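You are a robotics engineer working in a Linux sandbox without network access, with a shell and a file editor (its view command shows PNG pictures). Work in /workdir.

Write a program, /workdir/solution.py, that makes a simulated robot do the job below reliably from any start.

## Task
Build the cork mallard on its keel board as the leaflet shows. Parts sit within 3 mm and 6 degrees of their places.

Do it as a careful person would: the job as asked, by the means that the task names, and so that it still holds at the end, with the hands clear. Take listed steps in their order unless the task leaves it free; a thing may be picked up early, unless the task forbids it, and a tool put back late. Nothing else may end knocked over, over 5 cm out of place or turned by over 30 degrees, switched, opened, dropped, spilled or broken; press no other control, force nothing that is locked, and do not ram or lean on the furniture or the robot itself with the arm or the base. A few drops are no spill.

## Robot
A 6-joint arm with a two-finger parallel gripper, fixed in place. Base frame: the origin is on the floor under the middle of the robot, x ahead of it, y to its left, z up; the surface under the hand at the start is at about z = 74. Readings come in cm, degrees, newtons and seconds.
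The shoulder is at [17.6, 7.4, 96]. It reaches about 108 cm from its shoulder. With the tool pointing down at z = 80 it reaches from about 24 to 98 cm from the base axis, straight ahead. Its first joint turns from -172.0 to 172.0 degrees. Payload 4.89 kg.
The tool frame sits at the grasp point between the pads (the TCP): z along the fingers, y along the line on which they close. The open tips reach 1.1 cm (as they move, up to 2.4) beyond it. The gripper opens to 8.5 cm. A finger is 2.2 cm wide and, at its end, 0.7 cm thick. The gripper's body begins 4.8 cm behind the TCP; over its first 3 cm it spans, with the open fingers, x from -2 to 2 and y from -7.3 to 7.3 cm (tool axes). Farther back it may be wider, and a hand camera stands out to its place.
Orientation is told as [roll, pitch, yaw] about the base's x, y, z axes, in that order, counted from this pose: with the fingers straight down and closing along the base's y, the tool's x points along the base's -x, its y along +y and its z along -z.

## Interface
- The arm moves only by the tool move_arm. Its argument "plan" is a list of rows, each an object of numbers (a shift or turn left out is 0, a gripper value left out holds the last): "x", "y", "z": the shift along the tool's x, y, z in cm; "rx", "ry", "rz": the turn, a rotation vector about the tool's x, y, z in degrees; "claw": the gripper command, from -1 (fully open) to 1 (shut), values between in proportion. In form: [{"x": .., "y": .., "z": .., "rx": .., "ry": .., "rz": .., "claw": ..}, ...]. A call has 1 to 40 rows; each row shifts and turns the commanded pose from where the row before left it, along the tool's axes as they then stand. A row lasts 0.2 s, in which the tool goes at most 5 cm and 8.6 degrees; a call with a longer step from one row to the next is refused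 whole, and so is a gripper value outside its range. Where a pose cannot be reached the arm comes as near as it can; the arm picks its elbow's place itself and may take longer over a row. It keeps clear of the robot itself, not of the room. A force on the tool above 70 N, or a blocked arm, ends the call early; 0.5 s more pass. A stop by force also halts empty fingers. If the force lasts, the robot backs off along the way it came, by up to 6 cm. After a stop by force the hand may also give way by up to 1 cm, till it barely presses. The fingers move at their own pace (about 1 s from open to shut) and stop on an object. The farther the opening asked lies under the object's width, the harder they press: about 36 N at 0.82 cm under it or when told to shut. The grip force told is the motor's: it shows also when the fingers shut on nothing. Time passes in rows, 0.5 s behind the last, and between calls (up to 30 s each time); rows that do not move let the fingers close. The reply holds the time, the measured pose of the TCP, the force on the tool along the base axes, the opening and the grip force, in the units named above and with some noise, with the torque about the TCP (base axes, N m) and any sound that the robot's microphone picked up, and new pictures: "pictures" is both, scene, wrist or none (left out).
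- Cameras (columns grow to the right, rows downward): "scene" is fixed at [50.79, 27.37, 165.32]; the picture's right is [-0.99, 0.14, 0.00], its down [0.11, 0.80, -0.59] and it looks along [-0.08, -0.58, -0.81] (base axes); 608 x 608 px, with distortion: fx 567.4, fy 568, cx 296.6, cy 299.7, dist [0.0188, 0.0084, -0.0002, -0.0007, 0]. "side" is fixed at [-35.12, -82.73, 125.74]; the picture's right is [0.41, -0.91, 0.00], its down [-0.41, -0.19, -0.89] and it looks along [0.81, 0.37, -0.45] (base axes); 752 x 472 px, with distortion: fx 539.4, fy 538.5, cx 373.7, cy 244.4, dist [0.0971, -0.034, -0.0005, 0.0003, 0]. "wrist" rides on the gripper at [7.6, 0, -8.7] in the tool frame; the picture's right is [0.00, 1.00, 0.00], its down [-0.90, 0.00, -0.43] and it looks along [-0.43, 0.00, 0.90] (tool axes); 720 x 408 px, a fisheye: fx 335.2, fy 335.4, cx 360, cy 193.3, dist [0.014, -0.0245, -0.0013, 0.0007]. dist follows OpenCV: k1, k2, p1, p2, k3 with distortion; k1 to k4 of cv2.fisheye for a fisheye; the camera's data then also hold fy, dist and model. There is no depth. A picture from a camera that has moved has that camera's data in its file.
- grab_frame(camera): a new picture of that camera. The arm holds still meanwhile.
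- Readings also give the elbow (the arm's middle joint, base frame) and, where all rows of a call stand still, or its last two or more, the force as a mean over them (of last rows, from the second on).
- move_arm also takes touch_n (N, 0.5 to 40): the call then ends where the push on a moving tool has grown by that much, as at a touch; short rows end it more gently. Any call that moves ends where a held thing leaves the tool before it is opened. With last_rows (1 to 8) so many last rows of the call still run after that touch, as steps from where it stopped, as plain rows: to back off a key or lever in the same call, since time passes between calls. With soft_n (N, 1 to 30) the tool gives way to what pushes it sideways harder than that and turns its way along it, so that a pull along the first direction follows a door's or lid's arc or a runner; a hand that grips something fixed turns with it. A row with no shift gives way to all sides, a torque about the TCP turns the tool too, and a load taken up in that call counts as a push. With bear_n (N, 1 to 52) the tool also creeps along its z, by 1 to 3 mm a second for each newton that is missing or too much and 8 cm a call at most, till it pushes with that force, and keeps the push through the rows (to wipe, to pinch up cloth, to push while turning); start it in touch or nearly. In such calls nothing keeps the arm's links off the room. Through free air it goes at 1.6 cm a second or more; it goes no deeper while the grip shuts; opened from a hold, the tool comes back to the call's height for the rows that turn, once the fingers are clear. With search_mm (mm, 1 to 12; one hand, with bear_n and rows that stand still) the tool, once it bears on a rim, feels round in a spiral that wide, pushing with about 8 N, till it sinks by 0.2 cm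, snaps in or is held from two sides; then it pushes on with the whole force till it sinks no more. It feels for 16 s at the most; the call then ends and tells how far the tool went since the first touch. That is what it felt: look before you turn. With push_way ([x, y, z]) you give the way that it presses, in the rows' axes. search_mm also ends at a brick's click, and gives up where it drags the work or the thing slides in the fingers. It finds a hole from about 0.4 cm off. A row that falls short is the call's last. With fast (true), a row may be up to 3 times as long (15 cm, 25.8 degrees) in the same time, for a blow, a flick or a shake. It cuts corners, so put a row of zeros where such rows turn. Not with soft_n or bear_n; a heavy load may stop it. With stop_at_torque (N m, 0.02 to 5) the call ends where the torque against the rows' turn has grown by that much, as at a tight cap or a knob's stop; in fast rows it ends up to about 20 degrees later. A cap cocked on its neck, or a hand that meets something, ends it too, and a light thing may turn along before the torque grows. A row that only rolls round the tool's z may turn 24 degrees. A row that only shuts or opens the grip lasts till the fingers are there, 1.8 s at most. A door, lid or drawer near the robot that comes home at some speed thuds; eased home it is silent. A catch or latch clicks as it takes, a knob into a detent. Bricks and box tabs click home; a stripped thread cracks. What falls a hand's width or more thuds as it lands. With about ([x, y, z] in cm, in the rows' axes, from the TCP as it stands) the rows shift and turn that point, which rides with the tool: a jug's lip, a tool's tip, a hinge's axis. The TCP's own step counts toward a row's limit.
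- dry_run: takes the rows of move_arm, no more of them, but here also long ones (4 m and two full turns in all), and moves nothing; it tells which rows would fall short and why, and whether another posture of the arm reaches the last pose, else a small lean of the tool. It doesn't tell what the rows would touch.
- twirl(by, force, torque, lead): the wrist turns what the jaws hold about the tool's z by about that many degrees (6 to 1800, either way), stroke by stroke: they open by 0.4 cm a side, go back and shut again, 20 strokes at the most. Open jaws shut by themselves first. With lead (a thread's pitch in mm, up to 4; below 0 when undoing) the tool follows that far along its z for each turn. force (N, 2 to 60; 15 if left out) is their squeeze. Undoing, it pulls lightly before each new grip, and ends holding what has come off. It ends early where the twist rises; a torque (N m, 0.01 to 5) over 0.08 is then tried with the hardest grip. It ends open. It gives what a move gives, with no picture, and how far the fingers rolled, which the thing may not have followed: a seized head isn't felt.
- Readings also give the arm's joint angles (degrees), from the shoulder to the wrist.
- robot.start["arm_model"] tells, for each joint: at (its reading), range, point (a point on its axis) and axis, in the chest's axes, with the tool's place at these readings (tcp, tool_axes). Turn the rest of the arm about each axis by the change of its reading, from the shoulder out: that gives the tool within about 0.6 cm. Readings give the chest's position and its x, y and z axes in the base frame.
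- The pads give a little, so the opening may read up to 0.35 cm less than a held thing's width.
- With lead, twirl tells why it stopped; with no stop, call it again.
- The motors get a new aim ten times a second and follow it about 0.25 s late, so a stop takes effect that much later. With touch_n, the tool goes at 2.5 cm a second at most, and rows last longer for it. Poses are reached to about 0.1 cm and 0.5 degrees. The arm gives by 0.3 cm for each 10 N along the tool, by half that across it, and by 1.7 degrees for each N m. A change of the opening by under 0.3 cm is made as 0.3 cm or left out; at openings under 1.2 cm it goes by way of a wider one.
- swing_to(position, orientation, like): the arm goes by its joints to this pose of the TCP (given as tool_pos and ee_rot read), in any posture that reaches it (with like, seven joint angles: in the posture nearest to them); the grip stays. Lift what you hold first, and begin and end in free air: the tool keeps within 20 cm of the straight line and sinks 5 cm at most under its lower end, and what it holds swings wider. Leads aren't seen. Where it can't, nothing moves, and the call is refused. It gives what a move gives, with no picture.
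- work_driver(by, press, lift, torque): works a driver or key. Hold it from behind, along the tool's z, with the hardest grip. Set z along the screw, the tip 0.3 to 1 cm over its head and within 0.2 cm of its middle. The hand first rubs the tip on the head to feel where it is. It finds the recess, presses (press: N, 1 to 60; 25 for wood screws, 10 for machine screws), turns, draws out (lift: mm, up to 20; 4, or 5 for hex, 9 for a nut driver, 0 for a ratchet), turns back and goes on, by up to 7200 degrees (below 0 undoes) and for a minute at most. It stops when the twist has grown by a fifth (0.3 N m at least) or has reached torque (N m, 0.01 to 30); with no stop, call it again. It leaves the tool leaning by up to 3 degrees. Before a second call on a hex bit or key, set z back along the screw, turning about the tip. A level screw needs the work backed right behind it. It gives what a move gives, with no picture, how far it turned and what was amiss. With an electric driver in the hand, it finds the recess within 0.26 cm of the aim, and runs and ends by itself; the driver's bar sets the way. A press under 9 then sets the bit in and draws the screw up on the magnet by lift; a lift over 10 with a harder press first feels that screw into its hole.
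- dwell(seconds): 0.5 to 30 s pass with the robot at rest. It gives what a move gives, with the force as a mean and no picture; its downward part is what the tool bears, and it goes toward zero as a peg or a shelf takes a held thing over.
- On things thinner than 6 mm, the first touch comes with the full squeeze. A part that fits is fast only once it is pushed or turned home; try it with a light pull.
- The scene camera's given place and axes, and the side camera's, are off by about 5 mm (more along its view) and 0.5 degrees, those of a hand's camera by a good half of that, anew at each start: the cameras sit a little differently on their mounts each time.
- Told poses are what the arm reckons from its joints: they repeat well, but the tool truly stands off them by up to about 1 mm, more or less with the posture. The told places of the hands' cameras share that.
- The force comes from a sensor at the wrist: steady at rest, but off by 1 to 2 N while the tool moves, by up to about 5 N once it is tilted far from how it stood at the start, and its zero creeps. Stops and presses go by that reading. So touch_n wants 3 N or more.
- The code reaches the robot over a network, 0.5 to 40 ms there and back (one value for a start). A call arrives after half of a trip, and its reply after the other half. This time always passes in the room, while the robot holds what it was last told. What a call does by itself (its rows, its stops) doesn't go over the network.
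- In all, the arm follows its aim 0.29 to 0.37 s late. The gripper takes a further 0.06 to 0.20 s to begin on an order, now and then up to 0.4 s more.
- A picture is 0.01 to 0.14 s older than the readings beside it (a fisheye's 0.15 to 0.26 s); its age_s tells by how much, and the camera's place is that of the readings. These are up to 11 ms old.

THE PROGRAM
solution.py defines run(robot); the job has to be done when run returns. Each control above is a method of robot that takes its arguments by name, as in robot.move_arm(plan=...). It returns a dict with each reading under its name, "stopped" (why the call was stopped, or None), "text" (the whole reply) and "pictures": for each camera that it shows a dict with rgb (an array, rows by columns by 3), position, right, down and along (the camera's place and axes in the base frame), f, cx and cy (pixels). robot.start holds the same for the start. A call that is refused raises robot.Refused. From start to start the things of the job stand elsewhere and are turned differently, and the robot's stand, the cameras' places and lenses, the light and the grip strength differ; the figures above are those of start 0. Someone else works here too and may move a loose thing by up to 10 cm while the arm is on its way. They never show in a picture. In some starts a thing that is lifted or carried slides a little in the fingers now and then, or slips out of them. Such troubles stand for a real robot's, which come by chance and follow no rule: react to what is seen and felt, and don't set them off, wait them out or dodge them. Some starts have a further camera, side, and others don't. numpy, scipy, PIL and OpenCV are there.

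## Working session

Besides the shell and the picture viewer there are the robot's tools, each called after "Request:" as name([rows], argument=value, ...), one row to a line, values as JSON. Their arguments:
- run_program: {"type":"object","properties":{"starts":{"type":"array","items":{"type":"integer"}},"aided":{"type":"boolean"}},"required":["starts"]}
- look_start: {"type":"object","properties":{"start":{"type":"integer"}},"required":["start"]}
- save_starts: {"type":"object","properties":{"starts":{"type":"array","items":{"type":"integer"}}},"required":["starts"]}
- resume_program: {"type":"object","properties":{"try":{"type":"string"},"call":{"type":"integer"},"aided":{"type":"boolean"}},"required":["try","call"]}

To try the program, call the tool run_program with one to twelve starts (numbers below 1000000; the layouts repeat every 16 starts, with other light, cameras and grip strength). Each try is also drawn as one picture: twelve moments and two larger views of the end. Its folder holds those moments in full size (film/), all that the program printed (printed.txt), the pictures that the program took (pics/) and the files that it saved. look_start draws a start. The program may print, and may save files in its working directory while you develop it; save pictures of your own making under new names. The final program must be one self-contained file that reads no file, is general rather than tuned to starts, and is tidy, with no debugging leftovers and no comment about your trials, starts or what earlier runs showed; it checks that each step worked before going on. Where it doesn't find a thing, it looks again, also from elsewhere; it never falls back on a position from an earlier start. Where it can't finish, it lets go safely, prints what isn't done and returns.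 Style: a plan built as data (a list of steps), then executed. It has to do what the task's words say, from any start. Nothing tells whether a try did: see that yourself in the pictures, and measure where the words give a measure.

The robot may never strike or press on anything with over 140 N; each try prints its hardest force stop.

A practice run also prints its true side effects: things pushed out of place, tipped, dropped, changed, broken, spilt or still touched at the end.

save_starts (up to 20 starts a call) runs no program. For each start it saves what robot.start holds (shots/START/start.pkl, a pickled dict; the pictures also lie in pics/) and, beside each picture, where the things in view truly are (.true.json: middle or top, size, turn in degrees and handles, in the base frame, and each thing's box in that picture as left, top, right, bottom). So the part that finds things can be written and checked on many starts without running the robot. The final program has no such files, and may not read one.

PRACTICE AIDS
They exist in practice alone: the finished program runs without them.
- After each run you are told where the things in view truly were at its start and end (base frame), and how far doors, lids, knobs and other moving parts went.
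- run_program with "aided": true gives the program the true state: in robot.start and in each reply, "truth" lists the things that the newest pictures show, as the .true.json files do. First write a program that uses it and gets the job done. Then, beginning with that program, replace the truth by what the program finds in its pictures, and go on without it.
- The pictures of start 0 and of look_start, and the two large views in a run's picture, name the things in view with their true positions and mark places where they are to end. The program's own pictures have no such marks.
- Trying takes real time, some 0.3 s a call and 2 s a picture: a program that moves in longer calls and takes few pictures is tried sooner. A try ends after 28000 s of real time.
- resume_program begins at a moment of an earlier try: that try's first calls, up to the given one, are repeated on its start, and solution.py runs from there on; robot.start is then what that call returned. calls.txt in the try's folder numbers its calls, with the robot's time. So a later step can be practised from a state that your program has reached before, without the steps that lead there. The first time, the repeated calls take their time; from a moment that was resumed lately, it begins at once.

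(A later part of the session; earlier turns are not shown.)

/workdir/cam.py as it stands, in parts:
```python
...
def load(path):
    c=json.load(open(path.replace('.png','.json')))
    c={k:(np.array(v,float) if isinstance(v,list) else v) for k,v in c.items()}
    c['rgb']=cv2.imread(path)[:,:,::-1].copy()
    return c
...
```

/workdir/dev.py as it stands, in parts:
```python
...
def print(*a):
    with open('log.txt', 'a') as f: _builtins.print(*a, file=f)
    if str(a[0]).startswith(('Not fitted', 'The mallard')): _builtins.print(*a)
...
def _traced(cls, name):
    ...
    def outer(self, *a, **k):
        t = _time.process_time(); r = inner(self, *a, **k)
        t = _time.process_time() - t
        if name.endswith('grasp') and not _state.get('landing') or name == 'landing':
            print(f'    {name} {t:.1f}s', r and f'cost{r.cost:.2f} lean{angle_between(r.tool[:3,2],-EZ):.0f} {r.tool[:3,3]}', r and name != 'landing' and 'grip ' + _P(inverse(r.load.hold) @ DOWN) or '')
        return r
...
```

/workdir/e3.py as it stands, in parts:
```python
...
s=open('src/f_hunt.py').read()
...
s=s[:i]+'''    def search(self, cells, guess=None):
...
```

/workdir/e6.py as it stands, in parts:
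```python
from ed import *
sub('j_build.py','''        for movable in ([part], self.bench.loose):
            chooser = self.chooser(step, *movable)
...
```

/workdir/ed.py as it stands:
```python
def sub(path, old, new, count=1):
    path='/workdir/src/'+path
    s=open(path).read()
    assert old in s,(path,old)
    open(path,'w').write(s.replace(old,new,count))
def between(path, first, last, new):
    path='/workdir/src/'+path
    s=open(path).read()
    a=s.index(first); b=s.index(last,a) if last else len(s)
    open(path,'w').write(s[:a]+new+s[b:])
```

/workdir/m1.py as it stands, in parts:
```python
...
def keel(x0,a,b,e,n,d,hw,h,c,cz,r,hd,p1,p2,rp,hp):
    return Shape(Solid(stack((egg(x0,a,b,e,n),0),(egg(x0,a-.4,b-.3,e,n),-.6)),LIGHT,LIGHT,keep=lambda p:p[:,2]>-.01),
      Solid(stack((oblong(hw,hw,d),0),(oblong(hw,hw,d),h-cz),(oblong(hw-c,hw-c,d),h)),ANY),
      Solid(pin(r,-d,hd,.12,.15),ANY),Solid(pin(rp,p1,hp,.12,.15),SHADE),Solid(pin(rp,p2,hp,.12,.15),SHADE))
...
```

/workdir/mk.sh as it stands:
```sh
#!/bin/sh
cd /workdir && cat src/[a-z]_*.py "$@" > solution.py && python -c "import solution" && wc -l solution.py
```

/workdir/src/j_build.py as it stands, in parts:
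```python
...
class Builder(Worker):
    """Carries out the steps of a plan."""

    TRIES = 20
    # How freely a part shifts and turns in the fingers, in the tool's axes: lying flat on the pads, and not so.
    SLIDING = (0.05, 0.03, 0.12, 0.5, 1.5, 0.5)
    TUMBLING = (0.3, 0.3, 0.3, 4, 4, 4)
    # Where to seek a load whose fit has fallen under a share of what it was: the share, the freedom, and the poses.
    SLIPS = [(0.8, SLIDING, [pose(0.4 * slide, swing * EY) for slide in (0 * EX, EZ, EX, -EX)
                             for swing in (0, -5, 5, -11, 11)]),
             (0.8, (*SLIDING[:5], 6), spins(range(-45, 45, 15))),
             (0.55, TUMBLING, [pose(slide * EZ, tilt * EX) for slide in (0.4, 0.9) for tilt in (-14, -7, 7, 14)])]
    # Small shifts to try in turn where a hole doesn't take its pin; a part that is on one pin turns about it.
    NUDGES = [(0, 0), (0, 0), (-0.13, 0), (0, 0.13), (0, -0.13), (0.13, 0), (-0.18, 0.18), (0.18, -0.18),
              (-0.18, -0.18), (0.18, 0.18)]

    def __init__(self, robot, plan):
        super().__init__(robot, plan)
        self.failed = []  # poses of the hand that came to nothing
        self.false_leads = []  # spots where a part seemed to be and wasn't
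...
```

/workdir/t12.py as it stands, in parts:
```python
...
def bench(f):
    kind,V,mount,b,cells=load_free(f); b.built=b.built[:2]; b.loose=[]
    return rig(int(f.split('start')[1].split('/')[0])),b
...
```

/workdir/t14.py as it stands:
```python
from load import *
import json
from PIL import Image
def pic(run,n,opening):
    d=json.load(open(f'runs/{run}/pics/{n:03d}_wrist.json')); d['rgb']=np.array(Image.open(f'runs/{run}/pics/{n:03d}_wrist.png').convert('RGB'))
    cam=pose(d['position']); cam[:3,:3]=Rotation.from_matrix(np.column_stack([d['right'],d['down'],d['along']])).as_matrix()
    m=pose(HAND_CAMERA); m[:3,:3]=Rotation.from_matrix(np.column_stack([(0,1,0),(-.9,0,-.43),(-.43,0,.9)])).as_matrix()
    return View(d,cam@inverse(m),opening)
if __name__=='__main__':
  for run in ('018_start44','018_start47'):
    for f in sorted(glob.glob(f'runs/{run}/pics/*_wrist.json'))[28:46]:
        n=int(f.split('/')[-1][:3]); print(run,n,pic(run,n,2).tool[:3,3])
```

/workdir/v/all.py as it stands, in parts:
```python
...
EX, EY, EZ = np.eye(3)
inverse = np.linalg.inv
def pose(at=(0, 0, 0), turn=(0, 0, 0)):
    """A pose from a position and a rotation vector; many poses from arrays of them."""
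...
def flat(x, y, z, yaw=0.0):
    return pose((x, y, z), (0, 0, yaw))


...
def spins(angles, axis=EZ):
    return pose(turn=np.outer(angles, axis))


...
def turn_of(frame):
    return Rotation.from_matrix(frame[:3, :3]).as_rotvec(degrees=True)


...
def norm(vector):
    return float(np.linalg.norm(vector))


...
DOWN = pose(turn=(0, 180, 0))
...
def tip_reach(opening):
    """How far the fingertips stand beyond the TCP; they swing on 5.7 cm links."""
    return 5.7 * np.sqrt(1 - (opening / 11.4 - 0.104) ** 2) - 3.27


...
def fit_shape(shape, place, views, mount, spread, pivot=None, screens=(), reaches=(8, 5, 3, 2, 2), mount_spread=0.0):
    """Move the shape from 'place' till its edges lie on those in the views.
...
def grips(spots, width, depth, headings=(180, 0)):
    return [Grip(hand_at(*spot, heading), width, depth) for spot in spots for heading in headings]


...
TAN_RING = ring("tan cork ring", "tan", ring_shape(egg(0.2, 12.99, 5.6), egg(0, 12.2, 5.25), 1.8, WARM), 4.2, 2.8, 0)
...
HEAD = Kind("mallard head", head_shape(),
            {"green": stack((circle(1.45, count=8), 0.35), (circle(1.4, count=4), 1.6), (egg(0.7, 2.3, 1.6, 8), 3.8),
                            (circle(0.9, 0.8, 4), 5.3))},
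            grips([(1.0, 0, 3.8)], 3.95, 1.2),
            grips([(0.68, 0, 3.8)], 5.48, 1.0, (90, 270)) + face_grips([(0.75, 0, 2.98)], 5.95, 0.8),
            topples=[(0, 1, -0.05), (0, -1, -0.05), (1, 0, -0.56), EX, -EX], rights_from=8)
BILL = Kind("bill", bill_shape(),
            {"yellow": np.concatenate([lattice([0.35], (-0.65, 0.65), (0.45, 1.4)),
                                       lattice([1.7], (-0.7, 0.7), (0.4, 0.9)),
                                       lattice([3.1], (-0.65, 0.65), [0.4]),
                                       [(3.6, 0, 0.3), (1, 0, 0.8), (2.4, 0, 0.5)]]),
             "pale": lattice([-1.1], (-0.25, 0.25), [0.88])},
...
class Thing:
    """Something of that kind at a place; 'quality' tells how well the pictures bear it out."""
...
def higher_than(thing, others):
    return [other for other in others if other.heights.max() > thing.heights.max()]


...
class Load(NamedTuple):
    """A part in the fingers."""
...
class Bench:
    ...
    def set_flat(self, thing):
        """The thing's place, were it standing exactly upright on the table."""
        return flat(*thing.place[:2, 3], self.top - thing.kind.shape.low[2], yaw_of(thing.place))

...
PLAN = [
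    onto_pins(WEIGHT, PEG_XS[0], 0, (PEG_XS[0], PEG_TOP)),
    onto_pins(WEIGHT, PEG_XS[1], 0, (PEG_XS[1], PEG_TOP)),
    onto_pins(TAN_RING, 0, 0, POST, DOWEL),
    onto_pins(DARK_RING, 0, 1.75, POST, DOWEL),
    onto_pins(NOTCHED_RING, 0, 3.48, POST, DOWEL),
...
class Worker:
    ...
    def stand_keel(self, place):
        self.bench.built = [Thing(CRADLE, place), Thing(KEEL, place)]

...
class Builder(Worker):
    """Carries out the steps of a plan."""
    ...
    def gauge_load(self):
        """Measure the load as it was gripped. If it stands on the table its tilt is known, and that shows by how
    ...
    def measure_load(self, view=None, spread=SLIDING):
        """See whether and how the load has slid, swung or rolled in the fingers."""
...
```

View /workdir/v/m.png

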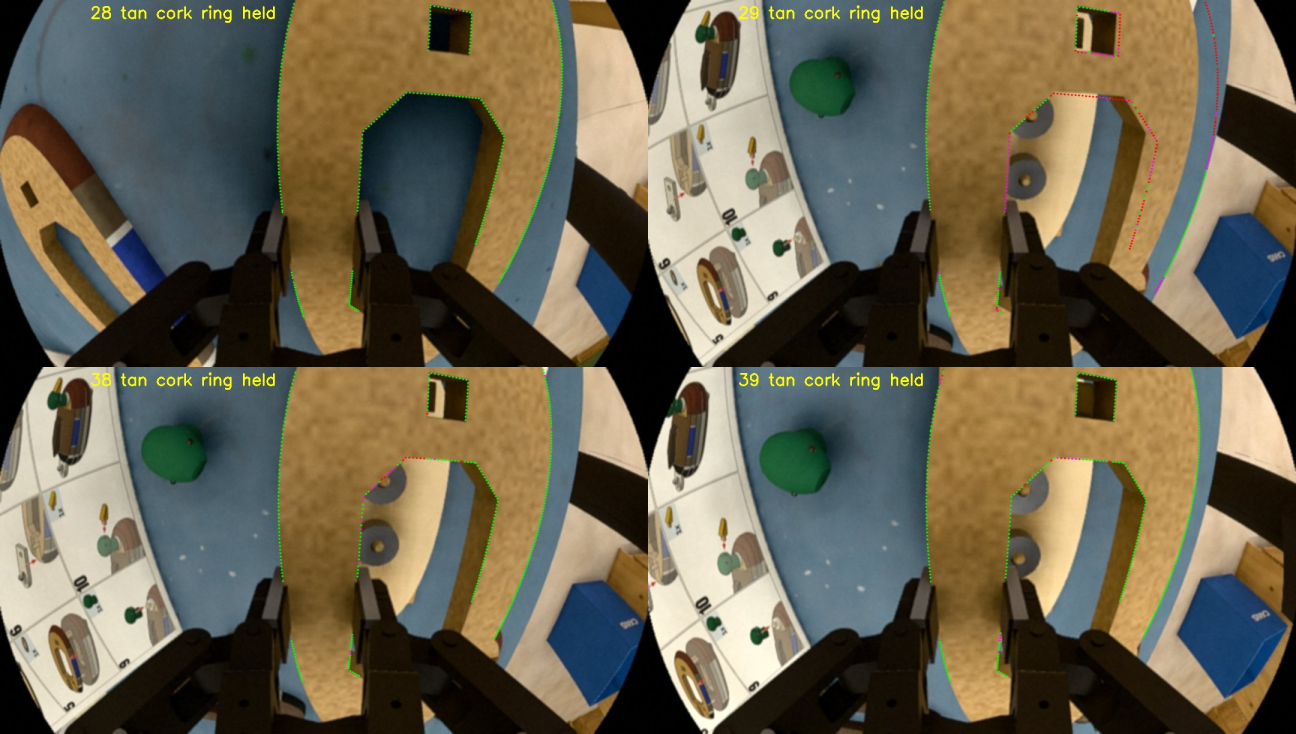

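```bash
cd /workdir; cat > t30.py <<'EOF'
import glob,re,collections
import numpy as np
R=collections.defaultdict(list)
for f in sorted(glob.glob('runs/0[123]*/log.txt')):
    if int(f[5:8])<17: continue
    kind=None;first=False
    for l in open(f):
        if l.startswith('=='): kind=l[3:].split(' cpu')[0]
        if l.startswith('    gauge'): first=True
        m=re.match(r'    measu s([\d.]+)/([\d.]+) change \[(.*?)\] \[(.*?)\] seat',l)
        if m and first:
            first=False
            R[kind].append((f[5:-8],float(m[1]),float(m[2]),np.array(m[3].split(),float),np.array(m[4].split(),float)))
for k,v in R.items():
    a=np.array([x[4] for x in v]); print(k,len(v),'median',np.median(a,0),'best<0.7:',sum(x[2]<0.7 for x in v))
    for x in v:
        if x[1]<0.6 : print('    ',*x)
EOF
python t30.py
```

```text
ballast weight 147 median [ 0.  -0.1  0. ] best<0.7: 18
     017_start32 0.09 0.76 [0.03 0.03 0.64] [-0.1 -0.  -0. ]
tan cork ring 80 median [ 0.7 -0.1  0.3] best<0.7: 2
     017_start14 0.43 0.89 [ 0.02 -0.03 -0.01] [ 4.5 -0.1  0.4]
     018_start43 0.52 0.92 [ 0.02 -0.06 -0.06] [ 3.9 -0.1  0.5]
     018_start44 0.47 0.92 [-0.   -0.04 -0.08] [ 4.4 -0.1  0.6]
     019_start61 0.45 0.9 [ 0.01 -0.04 -0.07] [ 3.7 -0.1  0.2]
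     023_start86 0.57 0.87 [ 0.12 -0.06  0.05] [0.9 0.  0.4]
     027_start88 0.44 0.59 [ 0.03 -0.06  0.35] [ 2.5 -0.2  0.8]
     036_start110 0.42 0.52 [-0.1   0.04 -0.02] [-5.  -2.4 -0. ]
     036_start110 0.46 0.9 [-0.   -0.04  0.01] [ 4.3 -0.1  0.4]
dark cork ring 76 median [-0.1  0.   0. ] best<0.7: 3
     027_start66 0.35 0.41 [ 0. -0.  0.] [-0. -0.  0.]
     036_start103 0.57 0.59 [-0.08 -0.01 -0.07] [ 0.7 -0.1  0.6]
     036_start107 0.59 0.78 [-0.09 -0.03  0.38] [-3.7 -0.1  0.1]
notched cork ring 74 median [-0.1  -0.05  0.  ] best<0.7: 3
     018_start44 0.32 0.32 [-0.  0.  0.] [-0.  0. -0.]
     018_start47 0.34 0.34 [0. 0. 0.] [-0.  0. -0.]
tail board 74 median [ 0.  -0.1  0. ] best<0.7: 1
     018_start47 0.59 0.93 [0.03 0.01 0.04] [ 0.1  4.5 -0.4]
     022_start67 0.59 0.6 [0.04 0.03 0.06] [ 4.5  0.1 -1.2]
cork back 71 median [0. 0. 0.] best<0.7: 2
     017_start33 0.56 0.96 [-0.75  0.03  0.09] [-0.2  1.9 -0.1]
     023_start81 0.43 0.54 [-0.57  0.   -0.02] [ 0.5 -0.4  0.1]
neck collar 73 median [0.  0.1 0. ] best<0.7: 2
mallard head 74 median [0. 0. 0.] best<0.7: 53
bill 72 median [0.  0.2 0. ] best<0.7: 12
     019_start56 0.28 0.79 [ 0.49 -0.01  0.18] [ 0.   2.  -0.1]
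     023_start79 0.57 0.67 [ 0.35  0.05 -0.05] [0.  0.2 0.2]
     036_start101 0.22 0.44 [ 0.43 -0.   -0.05] [-0.  12.8  0.2]
     036_start108 0.16 0.89 [ 0.37 -0.    0.19] [ 0.2  5.9 -0.4]
```

```bash
cd /workdir; python - <<'EOF'
from ed import *
sub('j_build.py','''    SLIPS = [(0.8, SLIDING, [pose(0.4 * slide, swing * EY) for slide in (0 * EX, EZ, EX, -EX)
                             for swing in (0, -5, 5, -11, 11)]),
             (0.8, (*SLIDING[:5], 6), spins(range(-45, 45, 15))),
''','''    SLIPS = [(0.8, SLIDING, [pose((x, 0, z), swing * EY) for x in (0, -0.4, 0.4, -0.9, 0.9) for z in (0, 0.4)
                             for swing in (0, -5, 5, -11, 11)]),
             (0.8, (*SLIDING[:3], 2, *SLIDING[4:]), spins((-8, -4, 4, 8), EX)),
             (0.8, (*SLIDING[:5], 6), spins(range(-45, 45, 15))),
''')
EOF
sed -n '/== bill cpu 1[0-9][0-9]/,$p' runs/036_start101/log.txt | grep -v HUNT | cut -c1-220 | tail -60 | grep -E "^==|gauge|measu|fitting_grasp|bill:|w[12]\.[0-9]+ *$"; grep "keel \[" runs/036_start101/log.txt
```

```text
    fitting_grasp 0.0s cost0.00 lean0 [ 79.09 -32.35  76.59] grip [ 1.6  -0.    2.71] [  0.  -0. 180.]
      m  2 t1054 [79.04, -32.27, 76.68] [-0.1, -0.2, -177.9] d[-0.05  0.08  0.09] [0.1 0.2 0. ] F[-0.12 -0.31  0.75] w2.07   
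    gauge s0.72/0.75 change [-0.03 -0.08  0.  ] [-0.  -0.  -0.4] bias [-0.   -0.    0.03] [0. 1. 0.] o193
      m 40 t1065 [45.39, -59.01, 90.58] [0.0, -0.2, 43.9] d[-0.08  0.01  0.05] [ 0.1  0.1 -0.1] F[-0.1 -0.4  0.6] w2.07   
    measu s0.22/0.44 change [ 0.43 -0.   -0.05] [-0.  12.8  0.2] seat [ 3.5  -0.05 -0.21] [ -0.2 -12.8  -0.3] o194
    measu s0.35/0.81 change [ 0.46 -0.03 -0.02] [ -0.1 -11.3   0.3] seat [1.24 0.02 0.2 ] [ 0.  11.3 -0.1] o195
    measu s0.89/0.89 change [ 0.   -0.    0.01] [-0.1  1.1  0.1] seat [ 1.06 -0.03  0.03] [-0.4 -0.9 -0.3] o196
    measu s0.91/0.91 change [0.   0.04 0.03] [-0.   0.9  0.3] seat [ 0.16 -0.01  0.14] [-0.4 -2.2 -0.5] o197
bill: it isn't seen in its place
== bill cpu 114 
    fitting_grasp 0.0s cost0.47 lean5 [ 47.42 -57.65  90.2 ] grip [ 1.6  -0.    2.71] [  0.   0. 180.]
      m  2 t1126 [47.35, -57.62, 90.34] [1.7, -4.9, 45.3] d[-0.07  0.03  0.14] [-0.1  0.3 -0.3] F[ 0.42 -0.42  0.51] w2.11   
    measu s0.89/0.89 change [ 0.    0.08 -0.08] [1.1 2.1 0.9] seat [ 0.23  0.24 -0.06] [-0.5  3.   0.4] o208
    gauge s0.89/0.89 change [ 0.    0.08 -0.08] [1.1 2.1 0.9] bias [0. 0. 0.] [0. 0. 0.] o209
    measu s0.89/0.89 change [ 0. -0. -0.] [ 0.1  0.2 -0.1] seat [ 0.21  0.23 -0.05] [-0.5  2.8  0.4] o210
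      m  2 t1132 [47.27, -57.77, 90.37] [1.7, -4.9, 45.3] d[-0.    0.02  0.17] [-0.1  0.3 -0.3] F[ 0.2 -0.1  0.3] w2.11   
    measu s0.85/0.85 change [ 0. -0.  0.] [ 0.   0.3 -0. ] seat [-0.06 -0.05  0.  ] [-0.2 -0.5 -0.1] o211
bill: in its place
    keel [ 56.73 -47.94  78.21] [  -0.    -0.  -135.4] 0.96 [ 0.23  0.1   0.01 -0.27 -0.21  0.47]
    keel [ 56.73 -47.94  78.2 ] [  -0.    -0.  -135.4] 0.95 [ 0.25  0.11  0.01 -0.23 -0.24  0.45]
```

```bash
cd /workdir; cat > t31.py <<'EOF'
from t14 import *
class R: pass
def replay(run,kind,grip_at,n0,n1,opening,mount,keel,built=()):
    r=R(); r.start=pickle.load(open(f'shots/{int(run.split("start")[1])}/start.pkl','rb'))
    b=Builder(r,PLAN); b.mount=np.array(mount); b.bench.top=keel[2]-4.2; b.stand_keel(flat(*keel))
    b.bench.built+= [Thing(k,flat(*keel)@pose(at)) for k,at in built]
    v0,v1=pic(run,n0,opening),pic(run,n1,opening)
    g=kind.grips[0]
    hold=inverse(pose(grip_at)@pose(turn=(0,0,180))@DOWN)
    part=b.bench.set_flat(Thing(kind,v0.tool@hold,1)); part=Thing(kind,part,1)
    b.load=Load(part,inverse(v0.tool)@part.place,opening,g.depth)
    b.load_view=lambda: v0
    b.gauge_load(); h0=b.load.hold
    t=time.time(); b.measure_load(v1); t=time.time()-t
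    piv=pose((0,0,tip_reach(opening)-g.depth)); c=inverse(piv)@b.load.hold@inverse(h0)@piv
    f=fit_shape(kind.shape,v1.tool@b.load.hold@b.load.bias,[v1],b.mount,(0.01,)*6,screens=higher_than(Thing(kind,v1.tool@b.load.hold),b.bench.built),reaches=(2,))
    print(run,kind.name,'gauge',round(b.load.score,2),'->',round(f.score,2),c[:3,3],turn_of(c),f'{t:.1f}s')
if __name__=='__main__':
    replay('036_start110',TAN_RING,(0,4.2,2.67),87,89,2.7,[0.09,0.27,-0.03,0.12,-0.02,0.15],(49.74,-54.9,78.18,-135.3))
    run='036_start101'
    for f in sorted(glob.glob(f'runs/{run}/pics/*_wrist.json'))[-22:]:
        n=int(f.split('/')[-1][:3]); t=pic(run,n,2).tool[:3,3]
        if norm(t-(79.04,-32.27,76.68))<.3: n0=n
        if norm(t-(45.39,-59.01,90.58))<.3: n1=n
    replay(run,BILL,(1.6,0,2.71),n0,n1,2.07,[0.25,0.11,0.01,-0.23,-0.24,0.45],(56.73,-47.94,78.2,-135.4),[(HEAD,(8,0,6.96))])
EOF
python t31.py
```

```text
036_start110 tan cork ring gauge 0.97 -> 0.91 [ 0.02 -0.06 -0.1 ] [ 5.32 -0.03  0.32] 1.1s
036_start101 bill gauge 0.75 -> 0.81 [ 0.88  0.01 -0.02] [-0.11  1.92  0.47] 0.5s
```

```bash
cd /workdir; python mkshim.py 036_start101 4; echo "Builder.TRIES = 8" >> shim.py; ./mk.sh dev.py shim.py
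```

```text
['300 607.1 s move_arm', '301 608.2 s move_arm']
2380 solution.py
```

Request:
resume_program(try="036_start101", call=300)

```text
start 101: the program ran to its end; ended at 774 s after 79 calls; force stops 0; side effects: none; picture: runs/038_start101/film.png
truly, at the start (base frame, cm): ballast weight middle [67.0, -61.4, 74.7], turned 57.0 degrees; ballast weight middle [48.4, -32.8, 74.7], turned -177.0 degrees; tan cork ring middle [24.7, -61.3, 74.9], turned -134.0 degrees; dark cork ring middle [83.3, -27.8, 74.9], turned -127.0 degrees; notched cork ring middle [40.9, -72.3, 74.9], turned -144.0 degrees; tail board middle [40.1, -45.6, 75.5], turned 152.0 degrees; cork back middle [71.9, -16.6, 75.8], turned -141.0 degrees; neck collar middle [47.4, -42.6, 74.4], turned 126.0 degrees; mallard head middle [57.4, -85.4, 76.9], turned -2.0 degrees; bill middle [70.2, -48.5, 74.9], turned 68.0 degrees
truly, at the end (base frame, cm): ballast weight middle [55.0, -49.6, 78.9], turned 72.0 degrees; ballast weight middle [58.6, -46.0, 78.9], turned -178.0 degrees; tan cork ring middle [56.6, -48.0, 79.1], turned -135.0 degrees; dark cork ring middle [56.6, -48.0, 80.8], turned -135.0 degrees; notched cork ring middle [56.6, -48.1, 82.5], turned -135.0 degrees; tail board middle [64.7, -40.1, 83.9], turned -135.0 degrees; cork back middle [56.6, -48.1, 85.2], turned -135.0 degrees; neck collar middle [51.0, -53.5, 84.7], turned 45.0 degrees; mallard head middle [50.7, -54.0, 88.1], turned -134.0 degrees; bill middle [47.7, -56.7, 88.6], turned -138.0 degrees; keel board middle [56.6, -48.0, 80.9], turned -135.0 degrees; leaflet middle [80.9, -70.2, 87.3], turned -130.0 degrees
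The mallard is built.
```

```bash
cd /workdir; ls runs | tail -4; cut -c1-220 runs/038_start101/log.txt | grep -v "^      m.*d\[.*w8\.[45]" | head -90
```

```text
036_start109
036_start110
036_start111
038_start101
    refine bill q0.00 colour0.00 mid[0. 0. 0.] [ 0. -0.  0.] [ 0.  0. -0.] o1
    refine bill q0.00 colour0.00 mid[0. 0. 0.] [ 0. -0.  0.] [ 0.  0. -0.] o2
    HUNT1 bill 2.2s low-0.3 ['q0.78 [ 81.39 -42.71  74.92] yaw175 tilt9', 'q0.74 [ 81.6  -42.74  74.39] yaw176 tilt160'] o3
    HUNT2 bill 2.4s low0.0 ['q0.76 [ 81.64 -42.72  74.45] yaw175 tilt161', 'q0.63 [ 81.5  -42.72  75.04] yaw176 tilt5'] o6
    fitting_grasp 0.0s None 
    fetching_grasp 0.6s cost25.27 lean1 [ 81.17 -42.67  76.56] grip [ 0.97 -0.   -1.18] [-177.8    0.    28.2]
      m  2 t640 [81.37, -42.77, 83.69] [0.0, -0.1, -59.8] d[-0.02 -0.06 -0.05] [-0.1 -0.1  0.2] F[ 0.56 -0.25  0.56] w3.74   
      m 17 t644 [81.14, -42.71, 80.51] [0.7, 0.9, 175.4] d[ 0.02 -0.08 -0.05] [-0.3 -0.   0. ] F[0.5 0.  0.7] w3.74   
      m  9 t646 [81.15, -42.7, 76.52] [0.7, 0.9, 175.5] d[-0.02 -0.03 -0.04] [-0.3 -0.   0.1] F[0.  0.  0.7] w3.74 {'touch_n': 6}  
      m  2 t648 [81.14, -42.7, 76.54] [0.7, 0.9, 175.5] d[-0.03 -0.03 -0.02] [-0.3 -0.   0.1] F[ 0.08 -0.03  0.88] w2.07   
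    measu s0.82/0.82 change [-0.02  0.06  0.03] [ 0.2 -0.3 -0.6] bias [0. 0. 0.] [0. 0. 0.] o9
    gauge s0.82/0.82 change [-0.02  0.06  0.03] [ 0.2 -0.3 -0.6] bias [0. 0. 0.] [0. 0. 0.] o10
    landing 1.0s cost24.54 lean2 [ 78.72 -32.42  76.55] 
      m 10 t653 [78.71, -32.41, 80.53] [0.3, 1.4, -120.4] d[-0.01  0.01 -0.02] [-0.1  0.3  0. ] F[ 0.3 -0.2 -0.1] w2.07   
      m  4 t655 [78.71, -32.44, 77.47] [0.7, 1.7, -120.4] d[-0.01 -0.02 -0.08] [-0.1 -0.2  0. ] F[0.8 0.  0.6] w2.07 {'touch_n': 6}  
      m  5 t657 [78.73, -32.45, 76.55] [0.7, 1.6, -120.4] d[ 0.01 -0.03 -0.  ] [-0.2 -0.2  0. ] F[ 0.8 -0.1  2.4] w2.07 {'touch_n': 4}  
      m  2 t658 [78.63, -32.44, 76.47] [0.7, 1.6, -120.4] d[-0.09 -0.02 -0.08] [-0.2 -0.2  0. ] F[ 0.81 -0.23  1.04] w3.07   
      m  4 t659 [78.53, -32.63, 82.53] [0.7, 1.6, -120.4] d[-0.06 -0.08 -0.02] [-0.2 -0.2  0. ] F[ 0.  -0.2 -0.2] w3.07   
== bill cpu 8 
      m  4 t661 [78.92, -32.01, 92.96] [0.0, 0.1, -120.0] d[-0.08 -0.01 -0.04] [ 0.1 -0.1  0. ] F[ 0.8 -0.4 -0.1] w3.03   
    refine bill q0.00 colour0.00 mid[0. 0. 0.] [ 0. -0.  0.] [ 0.  0. -0.] o11
    refine bill q0.00 colour0.00 mid[0. 0. 0.] [ 0. -0.  0.] [ 0.  0. -0.] o12
    HUNT3 bill 2.3s low-0.1 ['q0.83 [ 78.94 -31.98  74.35] yaw-120 tilt161', 'q0.80 [ 78.86 -32.11  74.97] yaw-120 tilt5'] o13
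    HUNT4 bill 2.5s low-0.0 ['q0.86 [ 78.94 -31.97  74.42] yaw-120 tilt161', 'q0.73 [ 78.87 -32.11  75.1 ] yaw-120 tilt5'] o16
    fitting_grasp 0.0s None 
    fetching_grasp 0.6s cost13.74 lean44 [ 79.88 -30.42  76.66] grip [-1.23  0.   -0.54] [-153.5    0.    94. ]
      m  2 t691 [78.92, -32.04, 83.12] [0.0, 0.0, -119.8] d[-0.02 -0.06 -0.05] [-0.   0.   0.2] F[ 0.46 -0.02  0.43] w3.63   
      m  7 t693 [81.32, -28.04, 79.54] [-1.4, -43.9, -119.0] d[ 0.01  0.01 -0.01] [-0.1  0.1  0.1] F[0.7 0.3 0.7] w3.63   
      m  9 t696 [79.82, -30.48, 76.58] [-1.4, -43.8, -119.1] d[-0.06 -0.06 -0.08] [-0.  0. -0.] F[1.  0.6 0.9] w3.63 {'touch_n': 6}  
      m  2 t697 [79.82, -30.48, 76.58] [-1.4, -43.8, -119.1] d[-0.06 -0.06 -0.08] [-0.  0. -0.] F[0.98 0.67 1.2 ] w2.04   
    measu s0.69/0.69 change [-0.01 -0.04 -0.01] [-0.9  4.7  0.6] bias [0. 0. 0.] [0. 0. 0.] o19
    gauge s0.69/0.69 change [-0.01 -0.04 -0.01] [-0.9  4.7  0.6] bias [0. 0. 0.] [0. 0. 0.] o20
    landing 0.6s cost8.69 lean44 [ 79.19 -28.68  78.58] 
      m 12 t702 [79.13, -28.78, 82.54] [1.2, 44.3, -117.4] d[-0.06 -0.1  -0.04] [-0.  -0.2  0.1] F[ 1.4  0.5 -1.4] w2.04   
      m  4 t704 [79.15, -28.77, 79.52] [1.2, 44.2, -117.4] d[-0.04 -0.09 -0.06] [-0.1 -0.1  0.1] F[ 1.4  0.4 -0.2] w2.04 {'touch_n': 6}  
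      m  5 t706 [79.14, -28.75, 78.69] [1.2, 44.2, -117.4] d[-0.05 -0.07  0.11] [-0.1 -0.1  0.1] F[1.8 0.4 0.2] w2.04 {'touch_n': 4} stopped in row 5: the force on the tool changed by as much a 
      m  2 t708 [79.14, -28.75, 78.69] [1.2, 44.2, -117.4] d[-0.05 -0.07  0.  ] [-0.1 -0.1  0.1] F[ 1.37  0.31 -0.29] w3.0   
      m  5 t709 [77.12, -32.42, 82.95] [1.2, 44.2, -117.4] d[-0.04 -0.08 -0.04] [-0.1 -0.1  0.1] F[ 1.2  1.  -0.9] w3.0   
bill: it had to be laid ready first
== bill cpu 16 
      m  7 t711 [78.93, -29.05, 93.0] [0.3, -0.1, -119.8] d[-0.07 -0.05 -0.  ] [-0.2 -0.2  0.2] F[ 0.3 -0.2 -0.2] w3.0   
    refine bill q0.00 colour0.00 mid[0. 0. 0.] [ 0. -0.  0.] [ 0.  0. -0.] o21
    refine bill q0.00 colour0.00 mid[0. 0. 0.] [ 0. -0.  0.] [ 0.  0. -0.] o22
    HUNT5 bill 2.3s low-0.1 ['q0.89 [ 79.13 -29.44  74.77] yaw62 tilt1', 'q0.73 [ 79.09 -29.53  74.26] yaw62 tilt162'] o23
    fitting_grasp 0.0s cost0.27 lean1 [ 79.29 -29.09  76.55] grip [ 1.6  -0.    2.75] [  0.   0. 180.]
    search bill views=1 0.1s ['q0.80 [ 79.13 -29.42  74.85] yaw62 tilt0'] [26]
    refine bill q0.80 colour0.80 mid[-41.6    2.37 -13.85] [-39.22   2.74 -13.85] [  -0.    -0.  -162.3] o27
    fitting_grasp 0.0s cost0.00 lean0 [ 79.31 -29.08  76.59] grip [1.6  0.   2.71] [  0.  -0. 180.]
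      m  2 t734 [79.21, -29.11, 82.59] [0.9, 0.1, -117.8] d[-0.02 -0.04  0.04] [-0.1 -0.3  0.1] F[ 0.21 -0.09  0.51] w3.74   
      m  2 t734 [79.3, -29.12, 80.58] [0.4, -0.1, -117.8] d[-0.01 -0.04 -0.01] [-0.3 -0.3  0.1] F[ 0.2 -0.4  0.2] w3.74   
      m  9 t737 [79.35, -29.13, 76.62] [0.4, -0.1, -117.8] d[ 0.04 -0.05  0.03] [-0.3 -0.3  0.1] F[0.5 0.1 0.5] w3.74 {'touch_n': 6}  
      m  2 t739 [79.35, -29.13, 76.64] [0.4, -0.1, -117.8] d[ 0.04 -0.05  0.05] [-0.3 -0.3  0.1] F[ 0.5  -0.05  0.43] w2.07   
    gauge s0.77/0.78 change [-0.05  0.06  0.  ] [ 0.  -0.   0.8] bias [-0.01  0.    0.02] [-0.   0.7  0. ] o28
      m 32 t748 [45.34, -59.06, 90.39] [0.1, 0.0, 45.4] d[-0.1  -0.01 -0.1 ] [-0.3 -0.1  0.1] F[ 0.3 -0.3  0.6] w2.07   
    measu s0.21/0.74 change [ 0.52 -0.01  0.09] [-0.  -0.1 -0.1] seat [ 3.4  -0.03 -0.17] [0.3 0.1 0.2] o29
      m  6 t751 [46.37, -58.12, 90.38] [0.1, 0.0, 45.4] d[-0.07 -0.05 -0.11] [-0.3 -0.1  0.1] F[ 0.4 -0.2  0. ] w2.07 {'touch_n': 6}  
      m  2 t752 [46.34, -58.11, 90.57] [0.4, -0.4, 44.9] d[-0.1  -0.05 -0.12] [ 0.1 -0.4 -0.2] F[ 0.8 -0.4 -0.1] w2.07 {'touch_n': 6}  
      m  9 t754 [47.09, -57.37, 90.64] [0.4, -0.3, 44.9] d[-0.1  -0.05 -0.05] [-0.  -0.4 -0.2] F[-1.5 -2.3  0.2] w2.07 {'touch_n': 5}  
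    measu s0.88/0.88 change [ 0.05  0.01 -0.11] [-0.   0.7 -0.1] seat [ 1.01 -0.03  0.18] [-0.  -0.4 -0.2] o30
      m  4 t757 [47.17, -57.3, 90.72] [0.3, -0.1, 44.9] d[-0.49 -0.44  0.03] [-0.2 -0.3 -0.2] F[-0.7 -1.7  0.9] w2.07 {'touch_n': 6} stopped in row 4: the force on the tool changed by as much a 
      m 16 t758 [47.19, -57.29, 90.77] [0.3, 0.0, 44.9] d[-1.01 -0.95  0.08] [-0.3 -0.2 -0.2] F[-0.8 -1.1  0.2] w2.07 {'touch_n': 4} stopped in row 4: the force on the tool changed by as much a 
    measu s0.89/0.89 change [ 0.03 -0.02 -0.04] [-0.   0.6 -0.1] seat [0.97 0.   0.23] [ 0.  -1.3 -0.1] o31
      m  2 t760 [47.09, -57.42, 90.66] [0.3, -0.1, 44.9] d[ 0.03  0.03 -0.03] [-0.2 -0.3 -0.2] F[ 0.3 -0.5 -0.3] w2.07   
      m  2 t762 [47.05, -57.41, 90.45] [0.4, -1.5, 44.9] d[ 0.03  0.05 -0.01] [-0.  -0.4 -0.3] F[ 0.3 -0.3 -0.3] w2.07 {'touch_n': 6}  
      m  4 t763 [47.53, -56.89, 90.44] [0.4, -1.4, 44.9] d[ 0.01  0.07 -0.02] [-0.1 -0.3 -0.3] F[ 0.5 -0.7 -0.6] w2.07 {'touch_n': 6}  
      m 10 t765 [47.86, -56.58, 90.51] [0.3, -1.4, 44.9] d[-0.27 -0.21  0.05] [-0.1 -0.4 -0.3] F[ 0.2 -1.8 -0.4] w2.07 {'touch_n': 4} stopped in row 9: the force on the tool changed by as much a 
    measu s0.86/0.86 change [-0.01  0.   -0.  ] [-0.   0.9  0. ] seat [-0.1  -0.05  0.06] [-0.1 -0.7 -0.1] o32
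      m  2 t768 [47.85, -56.58, 90.5] [0.4, -1.4, 44.9] d[-0.04  0.03  0.04] [-0.1 -0.3 -0.3] F[ 0.55 -0.89 -0.35] w3.03   
      m  4 t769 [47.76, -56.67, 96.52] [0.4, -1.4, 44.9] d[-0.09  0.08  0.06] [-0.1 -0.3 -0.3] F[ 0.7  0.  -0.7] w3.03   
    refine bill q0.75 colour0.75 mid[ 0.04 -0.03  0.  ] [0.04 0.03 0.  ] [ 0.   0.  -2.6] o33
    refine bill q0.80 colour0.76 mid[-0.01 -0.02 -0.12] [-0.01  0.03 -0.12] [-0.2  0.2 -2.7] o34
bill: in its place
The mallard is built.
KEEL 56.73 -47.94 78.2 -135.37 clock 773.9 cpu 21
```

```bash
cd /workdir; python unused.py; ./mk.sh dev.py; rm -rf old/src_039; cp -r src old/src_039
```

```text
long [2252, 2253, 2254, 2272, 2282, 2283, 2287, 2297, 2313, 2316, 2317, 2342, 2362, 2366]
2362 solution.py
```

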